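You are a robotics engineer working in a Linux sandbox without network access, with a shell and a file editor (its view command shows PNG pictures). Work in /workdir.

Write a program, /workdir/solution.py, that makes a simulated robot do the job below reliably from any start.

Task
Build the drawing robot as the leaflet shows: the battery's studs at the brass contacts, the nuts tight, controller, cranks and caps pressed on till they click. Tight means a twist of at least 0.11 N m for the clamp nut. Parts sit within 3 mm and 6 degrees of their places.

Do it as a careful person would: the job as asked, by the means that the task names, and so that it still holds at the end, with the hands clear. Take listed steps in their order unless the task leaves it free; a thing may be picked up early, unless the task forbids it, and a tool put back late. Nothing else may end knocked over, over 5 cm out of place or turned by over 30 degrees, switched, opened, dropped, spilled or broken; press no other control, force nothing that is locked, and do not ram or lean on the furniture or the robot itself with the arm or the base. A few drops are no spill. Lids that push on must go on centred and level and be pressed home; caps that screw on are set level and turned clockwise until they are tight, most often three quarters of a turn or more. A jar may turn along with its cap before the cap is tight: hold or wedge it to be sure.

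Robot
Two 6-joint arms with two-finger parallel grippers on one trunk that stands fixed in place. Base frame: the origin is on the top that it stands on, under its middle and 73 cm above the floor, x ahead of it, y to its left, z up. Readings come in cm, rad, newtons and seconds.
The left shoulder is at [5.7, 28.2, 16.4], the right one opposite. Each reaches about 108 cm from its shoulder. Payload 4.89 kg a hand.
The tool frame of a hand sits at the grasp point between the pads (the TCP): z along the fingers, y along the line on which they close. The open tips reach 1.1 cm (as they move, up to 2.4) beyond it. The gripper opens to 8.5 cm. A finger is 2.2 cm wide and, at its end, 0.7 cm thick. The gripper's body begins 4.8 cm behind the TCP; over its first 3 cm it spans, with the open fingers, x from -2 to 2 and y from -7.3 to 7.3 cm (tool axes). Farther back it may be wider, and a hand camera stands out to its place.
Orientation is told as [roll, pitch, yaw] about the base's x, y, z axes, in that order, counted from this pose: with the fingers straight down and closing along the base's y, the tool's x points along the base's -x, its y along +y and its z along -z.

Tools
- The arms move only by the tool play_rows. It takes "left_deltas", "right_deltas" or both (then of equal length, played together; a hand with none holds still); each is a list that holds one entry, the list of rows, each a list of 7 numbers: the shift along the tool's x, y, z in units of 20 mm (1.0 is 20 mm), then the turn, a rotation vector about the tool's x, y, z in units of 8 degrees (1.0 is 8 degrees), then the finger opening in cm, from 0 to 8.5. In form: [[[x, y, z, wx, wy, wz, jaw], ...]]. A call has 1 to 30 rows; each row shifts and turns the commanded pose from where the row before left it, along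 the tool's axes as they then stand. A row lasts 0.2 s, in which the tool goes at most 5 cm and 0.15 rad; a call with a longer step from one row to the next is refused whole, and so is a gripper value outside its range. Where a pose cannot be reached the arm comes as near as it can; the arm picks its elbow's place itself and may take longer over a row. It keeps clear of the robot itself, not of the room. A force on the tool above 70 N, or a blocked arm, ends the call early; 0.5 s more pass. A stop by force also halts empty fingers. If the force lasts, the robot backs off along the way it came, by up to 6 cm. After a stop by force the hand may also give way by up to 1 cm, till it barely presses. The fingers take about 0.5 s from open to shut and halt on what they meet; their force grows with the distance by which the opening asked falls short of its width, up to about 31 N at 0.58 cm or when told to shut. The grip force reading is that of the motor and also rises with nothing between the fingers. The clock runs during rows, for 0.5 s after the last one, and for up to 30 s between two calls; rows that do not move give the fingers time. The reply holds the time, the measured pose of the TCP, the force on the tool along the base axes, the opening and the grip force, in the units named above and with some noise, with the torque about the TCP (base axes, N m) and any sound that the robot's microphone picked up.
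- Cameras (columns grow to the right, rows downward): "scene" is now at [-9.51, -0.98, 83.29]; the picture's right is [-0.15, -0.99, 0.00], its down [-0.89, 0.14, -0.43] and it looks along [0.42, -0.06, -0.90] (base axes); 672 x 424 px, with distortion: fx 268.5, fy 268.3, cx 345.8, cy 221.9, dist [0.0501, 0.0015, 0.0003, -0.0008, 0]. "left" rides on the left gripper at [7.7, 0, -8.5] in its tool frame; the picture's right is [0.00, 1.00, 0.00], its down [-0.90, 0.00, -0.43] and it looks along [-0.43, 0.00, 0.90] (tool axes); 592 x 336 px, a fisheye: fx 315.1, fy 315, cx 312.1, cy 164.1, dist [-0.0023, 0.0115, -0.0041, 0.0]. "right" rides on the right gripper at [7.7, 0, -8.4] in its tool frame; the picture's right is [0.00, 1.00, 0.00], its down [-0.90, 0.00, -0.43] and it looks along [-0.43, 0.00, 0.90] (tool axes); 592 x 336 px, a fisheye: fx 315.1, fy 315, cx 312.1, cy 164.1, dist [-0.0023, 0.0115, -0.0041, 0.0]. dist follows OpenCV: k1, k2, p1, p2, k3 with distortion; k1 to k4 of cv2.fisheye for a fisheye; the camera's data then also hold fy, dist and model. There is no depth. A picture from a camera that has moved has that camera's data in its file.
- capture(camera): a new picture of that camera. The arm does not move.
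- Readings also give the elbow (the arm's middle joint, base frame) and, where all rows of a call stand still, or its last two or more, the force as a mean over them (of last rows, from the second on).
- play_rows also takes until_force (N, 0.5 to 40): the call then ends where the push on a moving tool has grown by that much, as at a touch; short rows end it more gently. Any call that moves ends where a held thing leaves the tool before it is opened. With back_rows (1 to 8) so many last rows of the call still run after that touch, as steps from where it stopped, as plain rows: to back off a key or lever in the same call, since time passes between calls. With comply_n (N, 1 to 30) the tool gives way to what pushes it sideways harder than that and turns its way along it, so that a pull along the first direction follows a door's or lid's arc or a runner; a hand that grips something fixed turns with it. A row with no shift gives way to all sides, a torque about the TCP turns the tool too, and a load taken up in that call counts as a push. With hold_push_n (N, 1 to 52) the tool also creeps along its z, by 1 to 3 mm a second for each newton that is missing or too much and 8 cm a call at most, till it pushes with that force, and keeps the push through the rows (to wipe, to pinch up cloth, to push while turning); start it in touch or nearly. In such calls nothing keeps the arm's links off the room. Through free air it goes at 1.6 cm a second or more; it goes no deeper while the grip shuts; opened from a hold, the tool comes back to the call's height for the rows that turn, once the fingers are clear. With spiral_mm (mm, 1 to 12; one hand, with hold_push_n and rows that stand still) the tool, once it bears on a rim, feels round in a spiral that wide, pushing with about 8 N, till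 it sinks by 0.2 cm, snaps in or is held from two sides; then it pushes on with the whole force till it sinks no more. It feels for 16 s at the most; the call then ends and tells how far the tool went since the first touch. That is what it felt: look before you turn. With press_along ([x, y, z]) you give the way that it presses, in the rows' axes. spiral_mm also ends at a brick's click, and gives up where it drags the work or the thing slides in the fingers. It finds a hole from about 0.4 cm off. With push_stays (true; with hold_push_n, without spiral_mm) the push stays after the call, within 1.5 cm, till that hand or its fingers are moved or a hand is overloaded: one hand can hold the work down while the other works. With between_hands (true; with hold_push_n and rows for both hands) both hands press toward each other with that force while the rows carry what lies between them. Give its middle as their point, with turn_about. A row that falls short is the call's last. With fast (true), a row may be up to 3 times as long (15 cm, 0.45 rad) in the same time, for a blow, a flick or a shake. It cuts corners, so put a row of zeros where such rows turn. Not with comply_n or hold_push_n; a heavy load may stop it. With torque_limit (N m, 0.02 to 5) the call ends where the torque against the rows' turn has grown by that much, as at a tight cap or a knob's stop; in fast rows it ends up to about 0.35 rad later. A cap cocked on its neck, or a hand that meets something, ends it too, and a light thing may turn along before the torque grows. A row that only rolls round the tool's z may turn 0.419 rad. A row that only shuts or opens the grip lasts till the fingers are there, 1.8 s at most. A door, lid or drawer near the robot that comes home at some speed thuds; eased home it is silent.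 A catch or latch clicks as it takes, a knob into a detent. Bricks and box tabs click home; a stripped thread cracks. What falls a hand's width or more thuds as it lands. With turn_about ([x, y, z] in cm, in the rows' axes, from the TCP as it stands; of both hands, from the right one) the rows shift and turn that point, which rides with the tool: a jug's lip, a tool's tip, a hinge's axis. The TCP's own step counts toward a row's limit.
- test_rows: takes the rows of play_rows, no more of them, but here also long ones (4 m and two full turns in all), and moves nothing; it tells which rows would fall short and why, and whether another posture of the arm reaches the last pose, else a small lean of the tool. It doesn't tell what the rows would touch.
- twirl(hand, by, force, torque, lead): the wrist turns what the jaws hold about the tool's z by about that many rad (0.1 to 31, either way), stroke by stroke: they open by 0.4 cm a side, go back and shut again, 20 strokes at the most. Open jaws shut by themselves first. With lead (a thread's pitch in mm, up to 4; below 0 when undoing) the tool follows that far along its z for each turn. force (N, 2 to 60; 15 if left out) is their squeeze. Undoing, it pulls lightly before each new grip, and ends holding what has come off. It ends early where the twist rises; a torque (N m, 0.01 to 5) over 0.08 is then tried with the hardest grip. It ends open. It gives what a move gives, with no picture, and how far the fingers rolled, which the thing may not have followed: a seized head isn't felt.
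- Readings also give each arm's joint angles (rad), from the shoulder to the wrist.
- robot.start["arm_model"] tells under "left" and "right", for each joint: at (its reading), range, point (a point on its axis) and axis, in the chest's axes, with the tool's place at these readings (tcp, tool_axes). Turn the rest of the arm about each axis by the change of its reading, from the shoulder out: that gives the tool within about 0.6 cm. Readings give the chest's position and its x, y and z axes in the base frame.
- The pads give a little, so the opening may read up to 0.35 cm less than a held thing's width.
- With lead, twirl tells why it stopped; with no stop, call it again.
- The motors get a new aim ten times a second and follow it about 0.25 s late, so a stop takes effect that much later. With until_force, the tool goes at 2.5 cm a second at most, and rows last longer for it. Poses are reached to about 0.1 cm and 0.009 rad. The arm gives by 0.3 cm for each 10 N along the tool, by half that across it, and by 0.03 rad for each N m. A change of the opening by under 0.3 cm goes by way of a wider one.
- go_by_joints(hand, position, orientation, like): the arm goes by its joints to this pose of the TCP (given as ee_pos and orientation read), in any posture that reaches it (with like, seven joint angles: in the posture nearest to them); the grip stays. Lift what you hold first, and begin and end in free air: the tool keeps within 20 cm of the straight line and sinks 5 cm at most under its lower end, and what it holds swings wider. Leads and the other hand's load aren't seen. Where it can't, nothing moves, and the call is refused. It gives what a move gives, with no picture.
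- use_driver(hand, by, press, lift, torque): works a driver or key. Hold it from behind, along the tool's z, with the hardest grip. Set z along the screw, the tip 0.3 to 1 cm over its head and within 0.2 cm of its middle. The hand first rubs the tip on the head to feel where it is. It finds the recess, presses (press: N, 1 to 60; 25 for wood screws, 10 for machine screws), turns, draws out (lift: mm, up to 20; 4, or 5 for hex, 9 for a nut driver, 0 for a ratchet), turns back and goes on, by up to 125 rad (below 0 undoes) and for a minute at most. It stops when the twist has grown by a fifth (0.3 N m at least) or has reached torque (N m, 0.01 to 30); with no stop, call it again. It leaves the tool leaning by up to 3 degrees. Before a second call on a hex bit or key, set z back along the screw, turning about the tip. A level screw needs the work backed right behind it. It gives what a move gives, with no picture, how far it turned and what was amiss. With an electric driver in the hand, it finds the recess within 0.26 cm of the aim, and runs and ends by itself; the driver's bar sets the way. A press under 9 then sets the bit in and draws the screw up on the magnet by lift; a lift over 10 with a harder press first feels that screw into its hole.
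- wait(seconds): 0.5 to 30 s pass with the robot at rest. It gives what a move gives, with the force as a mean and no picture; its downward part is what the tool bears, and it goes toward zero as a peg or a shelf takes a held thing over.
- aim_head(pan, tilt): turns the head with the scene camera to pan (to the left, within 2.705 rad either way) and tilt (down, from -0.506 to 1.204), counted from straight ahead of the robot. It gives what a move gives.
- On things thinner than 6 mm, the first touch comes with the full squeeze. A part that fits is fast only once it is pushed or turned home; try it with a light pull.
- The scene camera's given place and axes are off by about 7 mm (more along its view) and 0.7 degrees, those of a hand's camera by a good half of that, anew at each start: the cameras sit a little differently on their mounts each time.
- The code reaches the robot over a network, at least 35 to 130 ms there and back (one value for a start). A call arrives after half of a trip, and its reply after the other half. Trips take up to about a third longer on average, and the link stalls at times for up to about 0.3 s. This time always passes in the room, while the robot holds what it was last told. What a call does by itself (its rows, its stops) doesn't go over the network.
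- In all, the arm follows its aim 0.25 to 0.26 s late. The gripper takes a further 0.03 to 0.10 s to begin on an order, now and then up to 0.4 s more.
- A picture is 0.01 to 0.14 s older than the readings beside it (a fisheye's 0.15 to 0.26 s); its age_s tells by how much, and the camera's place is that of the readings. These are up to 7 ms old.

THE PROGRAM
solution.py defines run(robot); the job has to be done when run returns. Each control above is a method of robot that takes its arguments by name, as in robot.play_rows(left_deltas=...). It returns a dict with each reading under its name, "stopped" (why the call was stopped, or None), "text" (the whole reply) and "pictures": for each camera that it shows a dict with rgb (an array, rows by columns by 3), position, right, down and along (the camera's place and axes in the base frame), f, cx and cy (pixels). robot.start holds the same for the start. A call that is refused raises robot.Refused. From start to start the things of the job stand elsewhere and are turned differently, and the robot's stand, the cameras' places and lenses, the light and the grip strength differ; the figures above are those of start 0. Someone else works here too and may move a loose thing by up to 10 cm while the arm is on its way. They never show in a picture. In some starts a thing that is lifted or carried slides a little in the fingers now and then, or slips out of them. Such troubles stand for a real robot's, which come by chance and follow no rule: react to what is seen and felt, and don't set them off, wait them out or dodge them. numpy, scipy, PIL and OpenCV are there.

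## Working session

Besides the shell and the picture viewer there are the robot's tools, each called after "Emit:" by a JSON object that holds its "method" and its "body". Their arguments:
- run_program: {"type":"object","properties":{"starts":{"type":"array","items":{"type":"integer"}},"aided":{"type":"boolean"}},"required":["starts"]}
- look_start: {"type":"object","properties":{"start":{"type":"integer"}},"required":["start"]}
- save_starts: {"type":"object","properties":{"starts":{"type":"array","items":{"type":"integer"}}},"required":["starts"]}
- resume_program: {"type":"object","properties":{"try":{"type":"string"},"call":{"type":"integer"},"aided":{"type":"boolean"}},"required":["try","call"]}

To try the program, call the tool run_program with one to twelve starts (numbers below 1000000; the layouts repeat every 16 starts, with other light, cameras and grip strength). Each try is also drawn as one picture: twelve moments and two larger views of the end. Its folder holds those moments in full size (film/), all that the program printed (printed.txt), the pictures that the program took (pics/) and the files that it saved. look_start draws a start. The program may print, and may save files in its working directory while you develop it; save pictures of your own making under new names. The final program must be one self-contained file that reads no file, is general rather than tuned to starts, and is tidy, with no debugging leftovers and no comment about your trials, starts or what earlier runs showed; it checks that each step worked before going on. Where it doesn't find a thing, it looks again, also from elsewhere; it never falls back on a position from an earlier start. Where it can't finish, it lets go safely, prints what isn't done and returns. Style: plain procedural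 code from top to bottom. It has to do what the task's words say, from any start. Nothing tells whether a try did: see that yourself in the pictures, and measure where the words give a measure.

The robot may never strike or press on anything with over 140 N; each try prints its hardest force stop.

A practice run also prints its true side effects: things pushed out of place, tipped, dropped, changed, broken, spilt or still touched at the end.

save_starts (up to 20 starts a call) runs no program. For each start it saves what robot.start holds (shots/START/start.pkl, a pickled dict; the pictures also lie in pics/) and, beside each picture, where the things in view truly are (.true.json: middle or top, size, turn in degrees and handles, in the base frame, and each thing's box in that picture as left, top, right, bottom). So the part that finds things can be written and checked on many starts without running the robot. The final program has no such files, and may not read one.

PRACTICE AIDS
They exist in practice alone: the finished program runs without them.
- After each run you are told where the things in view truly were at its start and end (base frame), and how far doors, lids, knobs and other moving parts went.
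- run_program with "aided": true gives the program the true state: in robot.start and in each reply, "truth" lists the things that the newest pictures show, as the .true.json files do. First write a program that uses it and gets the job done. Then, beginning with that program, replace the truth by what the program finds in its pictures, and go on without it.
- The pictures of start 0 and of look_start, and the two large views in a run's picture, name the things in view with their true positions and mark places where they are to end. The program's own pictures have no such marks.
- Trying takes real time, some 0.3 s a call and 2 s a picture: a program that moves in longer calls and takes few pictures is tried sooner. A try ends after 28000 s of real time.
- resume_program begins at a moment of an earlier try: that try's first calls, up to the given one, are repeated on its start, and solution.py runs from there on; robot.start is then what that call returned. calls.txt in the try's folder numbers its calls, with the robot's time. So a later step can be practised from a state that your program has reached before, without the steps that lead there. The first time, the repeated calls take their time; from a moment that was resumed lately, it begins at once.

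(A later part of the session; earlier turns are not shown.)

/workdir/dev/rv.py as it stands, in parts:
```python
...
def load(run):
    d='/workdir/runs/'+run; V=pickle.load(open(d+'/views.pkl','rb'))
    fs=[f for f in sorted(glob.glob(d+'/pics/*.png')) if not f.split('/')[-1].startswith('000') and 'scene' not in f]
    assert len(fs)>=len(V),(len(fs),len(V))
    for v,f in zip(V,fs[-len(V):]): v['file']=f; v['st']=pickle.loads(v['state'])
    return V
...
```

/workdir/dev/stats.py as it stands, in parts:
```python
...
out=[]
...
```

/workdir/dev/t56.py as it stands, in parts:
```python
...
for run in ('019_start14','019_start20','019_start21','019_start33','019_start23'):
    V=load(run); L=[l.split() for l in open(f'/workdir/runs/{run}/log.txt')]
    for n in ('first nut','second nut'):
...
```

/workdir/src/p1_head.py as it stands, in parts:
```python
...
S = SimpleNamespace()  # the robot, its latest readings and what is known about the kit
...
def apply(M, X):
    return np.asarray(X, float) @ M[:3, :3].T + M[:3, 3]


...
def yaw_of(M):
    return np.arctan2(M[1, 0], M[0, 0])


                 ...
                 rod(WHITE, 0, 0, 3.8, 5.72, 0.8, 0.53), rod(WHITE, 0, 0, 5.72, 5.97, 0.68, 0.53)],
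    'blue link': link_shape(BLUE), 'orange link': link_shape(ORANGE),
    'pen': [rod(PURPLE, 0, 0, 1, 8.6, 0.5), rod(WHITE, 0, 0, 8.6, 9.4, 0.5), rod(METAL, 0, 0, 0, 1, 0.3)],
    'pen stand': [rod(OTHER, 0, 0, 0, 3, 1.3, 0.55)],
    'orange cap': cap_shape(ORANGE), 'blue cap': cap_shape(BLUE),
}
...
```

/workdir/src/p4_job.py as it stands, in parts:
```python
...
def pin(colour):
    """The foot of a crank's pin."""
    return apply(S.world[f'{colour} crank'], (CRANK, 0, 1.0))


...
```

View /workdir/dev/o.png

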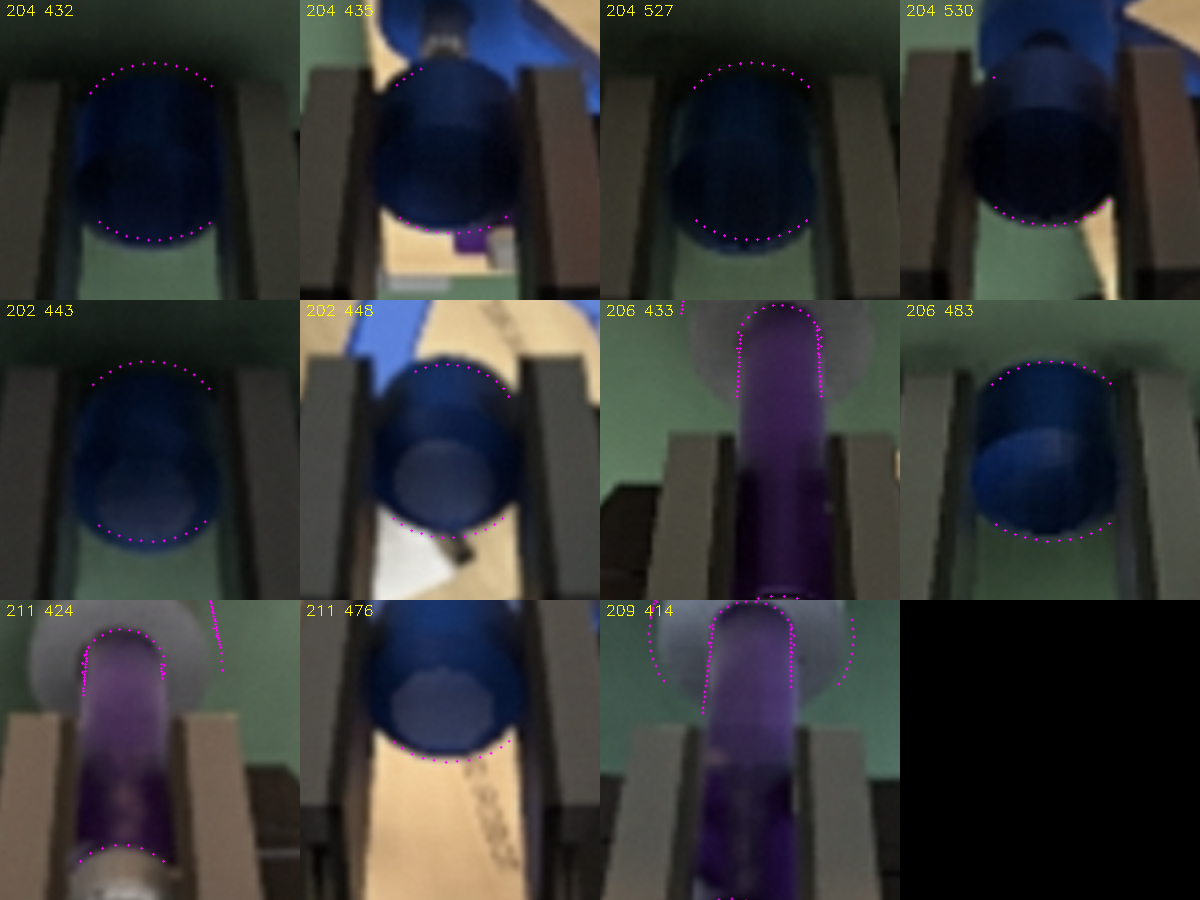

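```bash
cd /workdir/dev && echo "--- slid events"; for r in ../runs/01[5-9]_* ../runs/02*; do awk -v r=${r##*/} '/CHECKPOINT/{p=$5" "$6" "$7} /  free/{f=$0} /!!!! slid/{print r, p, f}' $r/log.txt; done | cut -c1-170
cat > t64.py <<'E'
from rv import *
import re
for d in sorted(glob.glob('/workdir/runs/019_*')+glob.glob('/workdir/runs/021_*')+glob.glob('/workdir/runs/016_*')):
    L=open(d+'/log.txt').read().split('\n')
    for cap in ('orange cap','blue cap'):
        i=[k for k,l in enumerate(L) if l.endswith('CHECKPOINT %s over'%cap)]
        if not i: continue
        i=i[-1]; vars(S).update(pickle.load(open(d+'/cp_%s.pkl'%L[i].split()[0],'rb')))
        j=[k for k in range(i,len(L)) if 'placed '+cap in L[k]]
        if not j: continue
        hops=[l for l in L[i:j[0]] if ' hop ' in l]
        arr=lambda l,k:np.array(re.findall(r'\[([^\]]*)\]',l)[k].replace(',',' ').split(),float)
        B=S.world['base']; c=cap.split()[0]; p=apply(inv(B),pin(c))[:2]
        print(os.path.basename(d)[:12].ljust(12),c[0],'n%2d'%len(hops),'pin',p.round(2),'link',(apply(inv(B),S.world[c+' link'][:3,3])[:2]-p).round(2),'cap',(arr(L[j[0]],0)[:2]-p).round(2),'hop',(B[:3,:3].T@arr(hops[-1],1))[:2].round(2),'toolx',round(np.degrees(yaw_of(inv(B)@S.world['base']))) and '' or '')
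E
python3 t64.py
```

```text
--- slid events
019_start11 first nut  
019_start11 second nut  
019_start12 battery over  
019_start12 blue servo over 
019_start12 first nut  
019_start12 second nut  
019_start14 first nut  
019_start14 second nut  
019_start20 first nut  
019_start20 second nut  
019_start21 first nut  
019_start21 second nut  
019_start21 blue cap  
019_start23 first nut  
019_start23 second nut  
019_start23 pen   
019_start33 first nut  
019_start33 second nut  
019_start33 carriage   
019_start6 blue servo  
019_start6 first nut  
019_start6 second nut  
020_start24 pen   448 866s   free 0.94 [0.01 0.02 0.49] [-0.    0.06  0.  ] T[-0.2 -0.1  0.5] y45 t0
020_start26 pen   573 1069s   free 0.97 [-0.07  0.02  0.74] [0.   0.07 0.  ] T[-0.3 -0.3  0.7] y45 t0
020_start27 pen   641 1136s   free 0.98 [-0.15 -0.    0.66] [0.   0.04 0.  ] T[0.2 0.2 0.7] y45 t0
021_start200 second nut  209 412s   free 1.00 [-0.46 -0.06  0.5 ] [-0.    0.03 -0.  ] 
021_start202 blue cap  443 811s   free 1.00 [-0.46 -0.02  0.34] [-0.    0.04  0.  ] 
021_start202 blue cap over 448 816s   free 1.00 [ 0.35  0.   -0.32] [-0.    0.02  0.  ] 
021_start204 blue cap  432 844s   free 1.00 [-0.39 -0.01  0.3 ] [-0.    0.02  0.  ] 
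021_start204 blue cap over 527 954s   free 1.00 [-0.47 -0.03  0.3 ] [-0.    0.02 -0.  ] 
021_start206 pen   433 832s   free 0.93 [-0.04  0.03  0.59] [ 0.    0.06 -0.  ] 
021_start206 blue cap  483 895s   free 1.00 [ 0.06 -0.05  0.03] [-0.   0.1  0. ] 
021_start209 pen   414 793s   free 0.85 [-0.32  0.07  0.46] [ 0.    0.02 -0.  ] 
021_start211 pen   424 797s   free 0.88 [0.04 0.   0.27] [-0.    0.03 -0.  ] 
021_start211 blue cap over 476 863s   free 1.00 [ 0.01 -0.04  0.01] [-0.   -0.01 -0.  ] 
016_start10  o n 1 pin [7.94 2.69] link [-0.   -0.08] cap [0.24 0.16] hop [ 0.08 -0.03] toolx 
016_start10  b n 2 pin [-8.03  2.7 ] link [0.02 0.1 ] cap [-0.11 -0.01] hop [-0.11 -0.01] toolx 
016_start13  o n12 pin [7.96 2.74] link [ 0.09 -0.01] cap [ 0.22 -0.04] hop [ 0.28 -0.03] toolx 
016_start13  b n 1 pin [-7.95  2.81] link [ 0.02 -0.06] cap [-0.17  0.09] hop [-0.11  0.08] toolx 
016_start15  o n 3 pin [7.99 2.82] link [ 0.02 -0.13] cap [ 0.15 -0.1 ] hop [ 0.1  -0.08] toolx 
016_start15  b n 5 pin [-7.93  2.67] link [-0.05 -0.08] cap [-0.12 -0.06] hop [-0.11 -0.08] toolx 
016_start17  o n 1 pin [8.01 2.7 ] link [-0.09  0.02] cap [ 0.28 -0.11] hop [-0.    0.03] toolx 
016_start17  b n 1 pin [-8.03  2.65] link [ 0.05 -0.01] cap [-0.01  0.01] hop [-0.12  0.06] toolx 
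016_start5   o n 1 pin [8.04 2.67] link [0.05 0.01] cap [0.09 0.06] hop [ 0.09 -0.06] toolx 
016_start5   b n16 pin [-7.97  2.67] link [-0.06  0.07] cap [-0.11 -0.05] hop [-0.18 -0.08] toolx 
016_start8   o n 3 pin [8.   2.63] link [-0.02 -0.07] cap [ 0.16 -0.  ] hop [ 0.12 -0.06] toolx 
016_start8   b n 5 pin [-7.95  2.72] link [ 0.06 -0.02] cap [-0.17 -0.02] hop [-0.04 -0.21] toolx 
016_start9   o n 1 pin [7.99 2.62] link [0.01 0.01] cap [0.09 0.04] hop [0.02 0.01] toolx 
016_start9   b n 1 pin [-7.93  2.78] link [0.02 0.01] cap [-0.11 -0.01] hop [-0.03  0.06] toolx 
019_start12  o n 1 pin [7.99 2.67] link [-0.05 -0.05] cap [0.17 0.04] hop [0.02 0.04] toolx 
019_start12  b n 2 pin [-7.99  2.73] link [ 0.15 -0.08] cap [-0.09  0.  ] hop [-0.07 -0.03] toolx 
019_start14  o n 1 pin [7.97 2.72] link [ 0.05 -0.09] cap [ 0.15 -0.08] hop [ 0.15 -0.08] toolx 
019_start14  b n 1 pin [-7.95  2.71] link [ 0.05 -0.04] cap [-0.17  0.04] hop [0.04 0.04] toolx 
019_start20  o n 1 pin [8.01 2.7 ] link [-0.07 -0.  ] cap [ 0.05 -0.07] hop [-0.04 -0.11] toolx 
019_start20  b n 1 pin [-8.    2.75] link [0.02 0.01] cap [-0.09  0.01] hop [ 0.01 -0.03] toolx 
019_start21  o n 1 pin [8.02 2.62] link [-0.   -0.08] cap [-0.03 -0.1 ] hop [ 0.04 -0.15] toolx 
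019_start21  b n 1 pin [-8.01  2.64] link [ 0.13 -0.13] cap [-0.09 -0.05] hop [ 0.05 -0.16] toolx 
019_start23  o n 1 pin [8.01 2.65] link [0.08 0.01] cap [0.11 0.01] hop [ 0.1  -0.07] toolx 
019_start23  b n 2 pin [-7.94  2.75] link [-0.03 -0.11] cap [-0.21 -0.03] hop [-0.06  0.02] toolx 
019_start33  o n 1 pin [8.04 2.81] link [-0.05 -0.02] cap [0.04 0.14] hop [-0.08  0.02] toolx 
019_start33  b n 1 pin [-8.    2.75] link [-0.01 -0.03] cap [-0.06 -0.02] hop [0.02 0.06] toolx 
019_start6   o n 1 pin [8.03 2.74] link [ 0.01 -0.06] cap [-0.01  0.02] hop [-0.14 -0.01] toolx 
019_start6   b n 1 pin [-8.07  2.76] link [0.06 0.01] cap [-0.06 -0.03] hop [0.   0.04] toolx 
021_start200 o n 1 pin [8.11 2.73] link [-0.05 -0.04] cap [0.15 0.05] hop [-0.04  0.06] toolx 
021_start200 b n 1 pin [-7.93  2.63] link [ 0.08 -0.11] cap [-0.07  0.02] hop [ 0.01 -0.02] toolx 
021_start201 o n 1 pin [8.   2.68] link [-0.06  0.08] cap [0.12 0.09] hop [0.05 0.09] toolx 
021_start201 b n 1 pin [-8.05  2.77] link [-0.07 -0.  ] cap [-0.1  -0.02] hop [0.   0.08] toolx 
021_start202 o n 2 pin [7.97 2.73] link [ 0.04 -0.05] cap [0.09 0.04] hop [0.  0.1] toolx 
021_start202 b n 2 pin [-8.02  2.76] link [ 0.08 -0.1 ] cap [ 0.05 -0.13] hop [-0.07 -0.03] toolx 
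021_start203 o n 1 pin [8.01 2.68] link [-0.07  0.01] cap [ 0.07 -0.01] hop [ 0.09 -0.06] toolx 
021_start203 b n 7 pin [-8.03  2.7 ] link [ 0.06 -0.09] cap [-0.2   0.03] hop [-0.18 -0.06] toolx 
021_start204 o n 1 pin [7.94 2.63] link [-0.05 -0.08] cap [ 0.02 -0.07] hop [ 0.01 -0.14] toolx 
021_start205 o n 1 pin [7.99 2.75] link [-0.04 -0.12] cap [ 0.13 -0.01] hop [0.04 0.01] toolx 
021_start205 b n 5 pin [-7.98  2.76] link [-0.03 -0.09] cap [-0.08 -0.09] hop [-0.18 -0.06] toolx 
021_start206 o n 2 pin [8.01 2.75] link [0.04 0.04] cap [ 0.09 -0.02] hop [-0.   -0.03] toolx 
021_start206 b n 1 pin [-7.95  2.7 ] link [0.04 0.06] cap [-0.19 -0.03] hop [-0.06 -0.01] toolx 
021_start207 o n 1 pin [8.06 2.76] link [-0.12 -0.02] cap [ 0.06 -0.  ] hop [ 0.01 -0.02] toolx 
021_start207 b n 1 pin [-8.05  2.73] link [-0.03 -0.03] cap [-0.04  0.01] hop [-0.06  0.08] toolx 
021_start209 o n10 pin [7.94 2.72] link [0.07 0.09] cap [0.27 0.02] hop [ 0.22 -0.05] toolx 
021_start209 b n 2 pin [-8.02  2.65] link [ 0.07 -0.02] cap [ 0.1  -0.04] hop [ 0.12 -0.09] toolx 
021_start211 o n 1 pin [8.01 2.7 ] link [0.03 0.02] cap [0.12 0.06] hop [0.01 0.02] toolx 
021_start211 b n 2 pin [-7.97  2.7 ] link [-0.   0.1] cap [-0.05 -0.01] hop [0.03 0.  ] toolx 
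```

```bash
cd /workdir/dev && cat > t65.py <<'E'
from rv import *
import re
arr=lambda l,k:np.array(re.findall(r'\[([^\]]*)\]',l)[k].replace(',',' ').split(),float)
rows=[];H={}
for d in sorted(glob.glob('/workdir/runs/019_*')+glob.glob('/workdir/runs/021_*')):
    L=open(d+'/log.txt').read().split('\n'); out=[]
    for key in ('placed orange servo','placed blue servo','placed orange crank','placed blue crank'):
        l=[x for x in L if key in x]; a=arr(l[-1],0); out.append('%.2f %.2f %.1f'%(a[0],a[1],a[3]))
    c=[arr(x,0)[:2]-[0,-5.59] for x in L if 'placed carriage' in x or '   carriage' in x or 'placed pen' in x]
    print(os.path.basename(d)[-6:],' | '.join(out),'||',' '.join('%+.2f,%+.2f'%tuple(x) for x in c))
for d in sorted(glob.glob('/workdir/runs/019_*')+glob.glob('/workdir/runs/021_*')+glob.glob('/workdir/runs/016_*')):
    L=open(d+'/log.txt').read().split('\n')
    for part in ('spacer','blue link','orange link','pen'):
        i=[k for k,l in enumerate(L) if l.endswith('CHECKPOINT %s over'%part)]
        if not i: continue
        i=i[-1]; vars(S).update(pickle.load(open(d+'/cp_%s.pkl'%L[i].split()[0],'rb')))
        j=[k for k in range(i,len(L)) if 'placed '+part in L[k]]
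        if not j: continue
        hops=[l for l in L[i:j[0]] if ' hop ' in l]
        H.setdefault(part,[]).append(np.r_[len(hops),(S.world['base'][:3,:3].T@arr(hops[-1],1))[:2]])
for k,v in H.items(): v=np.array(v); print(k,len(v),'hops',v[:,0].astype(int),'mean',v[:,1:].mean(0),'sd',v[:,1:].std(0))
E
python3 t65.py
```

```text
tart11 3.03 5.97 -1.2 | -2.96 5.94 0.2 | 3.02 5.04 -25.3 | -2.95 5.02 -155.4 || +0.03,+0.09 +0.05,+0.14 -0.16,+0.14
tart12 2.95 5.97 0.9 | -3.06 5.97 0.3 | 3.01 5.01 -25.2 | -3.02 5.08 -154.7 || -0.06,-0.03 +0.08,-0.12 +0.04,-0.06 -0.07,+0.03
tart14 2.96 6.00 -0.8 | -3.02 5.97 -0.7 | 3.00 5.07 -25.3 | -2.96 5.02 -155.2 || -0.07,+0.00 +0.03,-0.10 +0.04,-0.10 -0.09,-0.04
tart20 2.94 6.08 -0.5 | -3.05 6.08 0.6 | 3.03 5.03 -25.1 | -2.99 5.03 -155.6 || -0.07,+0.17 -0.03,+0.03 -0.02,+0.13 +0.07,+0.27
tart21 3.04 5.94 -0.0 | -2.99 6.01 -0.7 | 3.05 4.99 -25.5 | -3.03 4.98 -154.8 || -0.07,-0.04 +0.18,-0.22 +0.01,-0.18 +0.01,-0.30
tart23 3.08 6.08 1.1 | -2.95 6.10 0.5 | 3.04 4.99 -25.2 | -2.93 5.01 -155.7 || -0.01,+0.04 +0.02,-0.03 +0.16,+0.11 +0.24,+0.01
tart33 2.96 6.11 0.1 | -3.00 6.09 0.1 | 3.01 5.02 -23.8 | -2.99 5.03 -155.6 || +0.13,-0.02 +0.00,+0.04 +0.08,+0.11 +0.02,+0.06
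start6 3.01 6.10 0.3 | -2.93 6.06 0.2 | 3.04 5.06 -24.9 | -3.07 5.05 -155.4 || -0.14,+0.08 -0.10,-0.06 -0.04,+0.09 -0.13,+0.25
art200 2.96 5.95 -0.8 | -3.04 5.95 0.2 | 3.13 5.06 -25.1 | -2.95 4.98 -154.7 || +0.11,+0.23 +0.35,-0.05 +0.22,-0.12 +0.23,+0.05
art201 3.00 5.98 0.2 | -3.06 5.92 0.2 | 3.03 5.03 -25.4 | -3.05 5.07 -155.2 || -0.07,+0.17 -0.15,+0.00 -0.03,+0.22 -0.07,+0.23
art202 3.03 6.05 0.2 | -2.98 5.98 -0.3 | 2.98 5.06 -25.0 | -3.04 5.07 -155.1 || -0.03,+0.05 +0.02,-0.05 +0.03,-0.08 +0.04,+0.08
art203 2.98 6.06 -0.1 | -3.05 6.00 -0.1 | 3.03 5.01 -25.0 | -3.02 4.99 -155.5 || +0.05,+0.07 +0.08,-0.09 +0.04,+0.07 +0.05,-0.08
art204 2.95 5.92 0.1 | -3.03 5.95 0.1 | 2.97 4.99 -25.4 | -3.00 5.00 -155.6 || -0.01,+0.00 +0.00,-0.01 -0.14,-0.20 -0.05,-0.29
art205 2.99 6.08 0.2 | -3.07 6.09 -0.2 | 3.00 5.07 -24.9 | -2.99 5.08 -155.0 || -0.07,+0.08 -0.01,-0.08 +0.03,-0.05 +0.03,-0.04
art206 2.98 5.92 0.1 | -3.04 5.94 -0.4 | 3.01 5.03 -24.5 | -2.96 5.00 -155.3 || +0.05,-0.02 +0.07,+0.01 +0.17,+0.03 +0.03,+0.36
art207 3.00 6.03 -0.0 | -3.01 6.10 0.5 | 3.06 5.07 -24.8 | -3.06 5.04 -155.2 || +0.09,+0.07 +0.05,+0.17 -0.09,+0.16 -0.13,+0.11
art209 2.98 6.06 0.3 | -2.99 6.09 0.2 | 2.96 5.06 -25.2 | -3.05 5.00 -154.7 || +0.09,+0.00 +0.03,-0.01 +0.02,+0.04 +0.25,+0.05
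art211 2.98 6.00 0.5 | -2.95 5.92 -0.2 | 3.03 5.04 -25.2 | -2.99 5.02 -155.0 || +0.12,-0.01 +0.07,+0.03 +0.09,+0.14 +0.21,+0.25
spacer 28 hops [1 2 6 2 1 4 6 4 3 1 1 1 1 1 1 1 1 1 1 1 1 1 3 9 1 1 1 1] mean [ 0.035 -0.024] sd [0.075 0.082]
blue link 26 hops [2 4 6 2 2 2 3 3 2 2 2 9 3 2 2 2 4 6 2 2 2 6 2 2 2 2] mean [-0.024 -0.04 ] sd [0.076 0.063]
orange link 25 hops [2 3 2 2 2 2 2 2 8 3 2 6 2 2 3 6 2 2 9 2 2 2 5 3 2] mean [-0.01   0.005] sd [0.058 0.067]
pen 24 hops [1 2 1 1 1 1 1 1 1 1 1 1 1 1 1 1 1 1 1 1 1 1 1 1] mean [ 0.002 -0.018] sd [0.061 0.064]
```

```bash
cd /workdir/dev && for r in 019_start12 019_start6 019_start33 019_start21 019_start23; do grep -B2 '!!!! slid' ../runs/$r/log.txt | grep -v '^--' | cut -c1-150 | grep -v CHECKP | head -12; echo; done; cat t53.py | head -50; ls *.pkl
```

```text
64 85s grip 0.33 [-0.02  0.02 -0.08] free 0.93 [-0.14  0.04 -0.09] [0.01 0.05 0.02] T[ 0.1 -0.2 -0.1] y44 t0
64 85s !!!! slid
156 206s grip 0.37 [-0.  0. -0.] free 0.79 [ 0.08 -0.17  0.68] [ 0.06 -0.08 -0.02] T[-0.3  0.1 -0.9] y45 t8
156 206s !!!! slid
199 278s closed 2.24 22.8 [0.2, 0.8, 0.6]
200 278s grip 0.50 [-0.01 -0.   -0.21] free 0.95 [-0.12 -0.   -0.11] [ 0.  0. -0.] T[-0.  -0.1  0. ] y45 t4
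200 278s !!!! slid
224 449s closed 2.24 22.5 [-0.2, -0.3, -0.5]
225 449s grip 0.49 [-0.   -0.   -0.11] free 1.00 [-0.07  0.01 -0.06] [ 0. -0.  0.] T[-0.1 -0.   0. ] y45 t4
225 449s !!!! slid

164 216s closed 2.0 20.6 [0.0, 0.3, 0.9]
165 216s grip 0.26 [-0.01 -0.01 -0.01] free 0.96 [-0.17 -0.05  0.03] [ 0.01  0.08 -0.  ] T[-0.2  0.2 -0. ] y45 t0
165 216s !!!! slid
212 276s closed 2.17 20.9 [0.0, -0.1, 0.2]
213 276s grip 0.38 [-0.   -0.   -0.03] free 0.89 [-0.   -0.12 -0.  ] [-0. -0. -0.] T[-0.   0.1 -0. ] y45 t0
213 276s !!!! slid
239 447s closed 2.17 20.6 [-0.2, 0.3, -0.6]
240 447s grip 0.49 [-0.   -0.   -0.01] free 1.00 [-0.   -0.08 -0.01] [-0.  0.  0.] T[-0.  -0.1  0. ] y45 t0
240 447s !!!! slid

200 270s closed 2.2 36.5 [0.0, 0.0, 0.5]
201 270s grip 0.42 [-0.    0.   -0.13] free 1.00 [-0.06  0.08 -0.05] [ 0. -0.  0.] T[ 0.  0. -0.] y135 t1
201 270s !!!! slid
228 445s closed 2.17 37.4 [0.3, -1.1, 0.1]
229 445s grip 0.54 [-0.    0.   -0.02] free 0.94 [0.01 0.09 0.03] [ 0. -0. -0.] T[-0.1  0.  -0. ] y135 t0
229 445s !!!! slid
323 706s closed 2.47 36.9 [0.5, -0.1, 0.8]
324 706s grip 0.46 [0.   0.03 0.04] free 0.93 [-0.14  0.11 -0.09] [ 0.   -0.04 -0.  ] T[-0.1  0.   0.1] y135 t0
324 706s !!!! slid

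212 275s closed 2.15 32.7 [0.6, -0.9, -0.4]
213 275s grip 0.51 [-0.   -0.    0.01] free 1.00 [ 0.01 -0.08  0.01] [-0.  0. -0.] T[-0.1 -0.   0. ] y45 t0
213 275s !!!! slid
241 454s closed 2.25 32.3 [0.6, 0.5, 0.2]
242 454s grip 0.40 [-0. -0.  0.] free 1.00 [ 0.02 -0.05  0.01] [-0.01 -0.    0.  ] T[-0. -0.  0.] y45 t0
242 454s !!!! slid
494 899s closed 1.57 32.2 [0.5, -0.4, -0.1]
495 899s grip 0.48 [ 0.01 -0.01 -0.16] free 0.68 [-0.07 -0.07 -0.1 ] [-0.01  0.   -0.  ] T[-0.  0. -0.] y44 t1
495 899s !!!! slid

172 234s closed 2.18 21.8 [-0.4, 0.6, 0.9]
173 234s grip 0.54 [-0.    0.   -0.08] free 0.94 [-0.05 -0.03 -0.05] [0. 0. 0.] T[-0.1 -0.   0. ] y45 t2
173 234s !!!! slid
197 405s closed 2.21 21.7 [0.1, 0.8, -0.2]
198 405s grip 0.41 [-0.   -0.   -0.11] free 0.90 [-0.07 -0.05 -0.05] [ 0.  0. -0.] T[-0.  0.  0.] y45 t1
198 405s !!!! slid
393 782s closed 1.02 21.5 [-0.4, 0.3, 0.3]
394 782s grip 0.50 [ 0.01 -0.01 -0.07] free 0.78 [ 0.08 -0.03  0.03] [0.   0.02 0.  ] T[ 0.1  0.1 -0.1] y45 t0
394 782s !!!! slid

import pickle,numpy as np
np.set_printoptions(precision=2,suppress=True,linewidth=200)
R=pickle.load(open('t52.pkl','rb'))
names=list(dict.fromkeys(r[0] for r in R))
def choose(E,pen):
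    s=E[:,4]-np.array(pen); s[0]=0.4; return E[s.argmax()]
for mode in (0,1):
    print('mode',mode)
    for n in names:
        rs=[r for r in R if r[0]==n and r[1]==2 and r[2]==mode and r[6]<3 ]
        if mode==0: rs=[r for r in rs if np.abs(r[3][0,:3]).max()<0.5]
        if not rs: continue
        row=[]
        for pen in ((0,0,9,9,9),(0,9,0,9,9),(0,0,0.08,0.2,0.22),(0,0,0.12,0.3,0.3)):
            E=np.array([choose(r[3],pen) for r in rs]); xy=np.hypot(E[:,0],E[:,1])
            row.append('xy %.2f/%.2f z %.2f/%.2f t%3.1f'%(np.sqrt((xy**2).mean()),xy.max(),np.sqrt((E[:,2]**2).mean()),np.abs(E[:,2]).max(),E[:,3].max()))
        print('%-9s'%n[:9],len(rs),' | '.join(row))
print('real slides')
for r in R:
    if r[2]==0 and (np.abs(r[3][0,:3]).max()>0.45 or r[6]>4): print(r[4][4:],r[5],r[0],'tilt',r[6],'prior',r[3][0,:3],'H',r[3][1:,4],'best',r[3][r[3][:,4].argmax()])
ba.pkl
ba0.pkl
ba1.pkl
bench_held.pkl
bench_placed.pkl
bench_pre.pkl
bench_survey.pkl
bfall.pkl
px.pkl
stats_015_start0.pkl
stats_015_start3.pkl
t49.pkl
t52.pkl
t58.pkl
```

```bash
cd /workdir/dev && python3 t53.py | sed -n '/real slides/,$p' | cut -c1-190; sed -n 1,60p t52.py
```

```text
real slides
start14 66 tile tilt 19 prior [ 0.42  0.03 -0.87] H [0.34 0.65 0.83 0.84] best [ 0.26  0.   -0.08 13.74  0.84]
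start14 69 tile tilt 19 prior [ 0.42 -0.06 -0.85] H [0.44 0.72 0.89 0.88] best [ 0.33 -0.03 -0.12 13.77  0.89]
start5 240 spacer tilt 2 prior [-0.05  0.   -0.5 ] H [0. 1. 1. 1.] best [ 0.14  0.02 -0.1   0.    1.  ]
start5 243 spacer tilt 2 prior [-0.08 -0.01 -0.51] H [0.   1.   1.   0.78] best [ 0.12  0.04 -0.14  0.17  1.  ]
start6 67 battery tilt 0 prior [-30.84  -1.45   1.52] H [0.01 0.   0.   0.04] best [-30.37  -1.35   0.75  38.64   0.04]
start12 156 blue servo tilt 8 prior [ 0.27 -0.06  0.93] H [0.35 0.69 0.78 0.7 ] best [-0.01 -0.09  0.31  5.16  0.78]
start6 168 blue servo tilt 5 prior [-0.26  0.03 -0.01] H [0.58 0.87 0.93 0.9 ] best [ 0.17  0.05 -0.12  0.38  0.93]
from rv import *
from bench import TN,tgap
import multiprocessing as mp
cv2.setNumThreads(1)
def hyps(view,name,G):
    if not PARTS[name].alike: G=G@flat(0,0,0,np.arctan2(-G[1,0],G[1,1]))
    P=view.tool@G; turn=0.02*(PARTS[name].alike>0); across=np.rint(np.abs(G[1,:3]))
    out=[(P,0)]
    out.append(fit([view],name,P,(0.03,0.03,0.06,0.002,0.002,turn)))
    tr=0.3-0.24*across
    out.append(fit([view],name,P,(*tr,0.002,0.002,turn),(14,9,5,3,2)))
    out.append(fit([view],name,P,(*tr,*(0.002+0.1*across[:2]),turn),(18,12,7,4,3,2)))
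    out.append(fit([view],name,shifted(P,-0.7*UP),(*tr,*(0.002+0.1*across[:2]),turn),(18,12,7,4,3,2)))
    return out
def job(run):
    V=load(run); out=[]; prev=None; rng=np.random.default_rng(1)
    for v in V:
        n=v['st']['held']
        if not n: prev=None; continue
        use(v); w=view_of(v)
        if prev!=n: G0=S.grip; k=0
        prev=n; k+=1
        if k>2: continue
        for mode in (0,1):
            if mode and k==1: continue
            G=G0
            if mode:
                c=np.array([0,0,1.8]); G=pose(p=c+[rng.normal()*0.15,0,-rng.uniform(0.2,0.9)])@pose(ry(rng.normal()*0.08))@pose(p=-c)@G0
            H=hyps(w,n,G); es=[]
            for M,s in H:
                g=tgap(v['truth'],n,M)
                if g is not None: es.append([*(w.tool[:3,:3].T@g[:3]),np.degrees(np.arccos(min(1,M[2,2]))),s])
            ts=[t['tilt'] for t in v['truth'] if t['name']==TN.get(n,n)]
            if es: out.append((n,k,mode,np.array(es),run,v['call'],max(ts)))
    return out
if __name__=='__main__':
    runs=sorted(os.path.basename(d) for d in glob.glob('/workdir/runs/01[69]_*'))
    with mp.Pool(2) as p: R=sum(p.map(job,runs,1),[])
    pickle.dump(R,open('t52.pkl','wb'))
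```

```bash
cd /workdir/dev && for r in ../runs/020_* ../runs/018_* ../runs/017_*; do grep -h 'set down\|search' $r/log.txt | awk '/set down/{s=$0; next} s{print substr(s,1,75), "=>", $0; s=""}' | grep -v 'tilt [0-3] ' | sed 's/^[0-9]* [0-9]*s //; s/ z .*=> [0-9]* [0-9]*s search/ =>/; s/\[[^(]*\] \[/[/' | cut -c1-110; done; grep 'spot ' ../runs/021_start206/log.txt | cut -c1-90; sed -n '/CHECKPOINT blue link$/,/CHECKPOINT blue link over/p' ../runs/021_start203/log.txt | cut -c1-150
```

```text
set down first nut lean 55 tilt 110 => first nut 3 0.925 [(0.93, 90), (0.91, 90), (0.88, 89), (0.79, 45)] T[0.
set down blue crank lean 54 tilt 36 => blue crank 3 0.914 [(0.91, 90), (0.88, 89), (0.86, 90), (0.82, 90)] T[ 
set down carriage lean 55 tilt 27 => carriage 3 0.875 [(0.87, 0), (0.87, 0), (0.82, 0), (0.82, 0)] T[ 0.1  0. 
set down blue servo lean 56 tilt 20 => blue servo 3 0.869 [(0.87, 0), (0.87, 0), (0.83, 0), (0.83, 0)] T[ 0.  
set down second nut lean 55 tilt 95 => second nut 3 0.918 [(0.92, 90), (0.87, 89), (0.78, 41), (0.78, 41)] T[ 
set down orange servo lean 43 tilt 33 => orange servo 3 0.806 [(0.81, 90), (0.8, 90), (0.8, 90), (0.8, 90)] T[
set down first nut lean 40 tilt 35 => first nut 3 1.036 [(1.04, 0), (1.03, 0), (0.99, 2), (0.98, 3)] T[-0.1  0
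22 28s spot pen 1.946 [33.49 -9.1  -0.88  0.  ] 
22 28s spot bar 1.915 [-28.03 -13.99  -0.88  -0.11] 
22 28s spot orange servo 1.83 [16.54  8.97 -0.88  0.48] 
22 28s spot carriage 1.825 [26.46 -9.08 -0.88  0.  ] 
22 28s spot first nut 1.777 [-26.54  10.5   -0.88   0.  ] 
22 28s spot blue servo 1.757 [-16.5    9.06  -0.88   0.29] 
22 28s spot second nut 1.745 [26.5  10.43 -0.88  0.  ] 
22 28s spot orange link 1.736 [ 34.47  10.93  -0.88 -90.07] 
22 28s spot orange crank 1.729 [ 15.95   1.49  -0.88 -25.07] 
22 28s spot orange cap 1.709 [27.46 -2.05 -0.88  0.  ] 
22 28s spot tile 1.638 [ 17.4  -10.2   -0.88  -0.4 ] 
22 28s spot battery 1.609 [-29.06  -6.53  -0.88  94.48] 
22 28s spot blue cap 1.599 [-28.16   4.23  -0.88   0.  ] 
22 28s spot blue crank 1.519 [ -15.97    1.53   -0.88 -153.86] 
22 28s spot controller 1.476 [-17.    -9.02  -0.88  -0.12] 
31 42s spot blue link 1.745 [-34.29  11.05  -0.88 -90.19] 
452 858s spot orange cap 1.793 [27.97  3.95 -0.88  0.  ] 
310 677s == CHECKPOINT blue link
312 681s grasp blue link True lean 0 dir -90
313 681s measured 0.711 [-34.66  10.8   -0.88 -89.48] 
314 685s !!!! not gripped 0.83
328 702s search blue link 3 0.89 [-35.75   4.57  -0.88 -89.55] [(0.89, 0), (0.85, 0), (0.66, 0), (0.62, 0)] 
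330 708s grasp blue link True lean 18 dir 90
331 708s measured 0.873 [-35.76   4.51  -0.88 -89.34] 
333 713s closed 1.19 45.2 [-0.5, 1.0, 0.7]
334 713s grip 0.93 [ 0.02 -0.05 -0.02] 
336 718s == CHECKPOINT blue link over
```

```bash
cd /workdir/dev && for r in ../runs/019_* ../runs/021_*; do echo -n "${r##*/} "; grep calib $r/log.txt | tail -1 | cut -d' ' -f4-9 | cut -c1-50; done; grep -h '   carriage' ../runs/021_*/log.txt | cut -c1-60 | head -20 | awk '{printf "%s ",$4}'
```

```text
019_start11 0.921 [40.014  5.319] 45.044 [0.175
019_start12 0.858 [32.954 -1.788] 44.925 [0.244 0.002
019_start14 0.929 [32.83  -1.796] 45.04 [
019_start20 0.937 [32.849 -1.719] 44.993 [-0.133 
019_start21 0.888 [32.897 -1.803] 44.824 [-0.192 -0.253
019_start23 0.93 [39.984  5.271] 45.125 [-0.05
019_start33 0.914 [37.17  -2.468] 134.908 [-0.33
019_start6 0.938 [32.905 -1.83 ] 45.053 [-0.001
021_start200 0.941 [32.916 -1.757] 44.988 [-0.19 
021_start201 0.916 [39.931  5.294] 45.033 [
021_start202 0.924 [32.893 -1.834] 45.014 [ 0.073
021_start203 0.907 [39.965  5.328] 44.821 [-0.413
021_start204 0.927 [32.879 -1.847] 45.089 [ 0.02
021_start205 0.9 [39.911  5.29 ] 45.052
021_start206 0.957 [32.842 -1.71 ] 45.086 [-0.021
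021_start207 0.937 [32.928 -1.82 ] 44.918 [
021_start209 0.948 [37.115 -2.523] 134.907 [ 0.36
021_start211 0.898 [39.977  5.265] 44.688 [
0.88 0.84 0.95 0.92 0.94 0.88 0.90 0.88 0.86 0.87 0.83 0.82 0.96 0.89 0.96 0.87 0.95 0.85 0.93 0.85 
```

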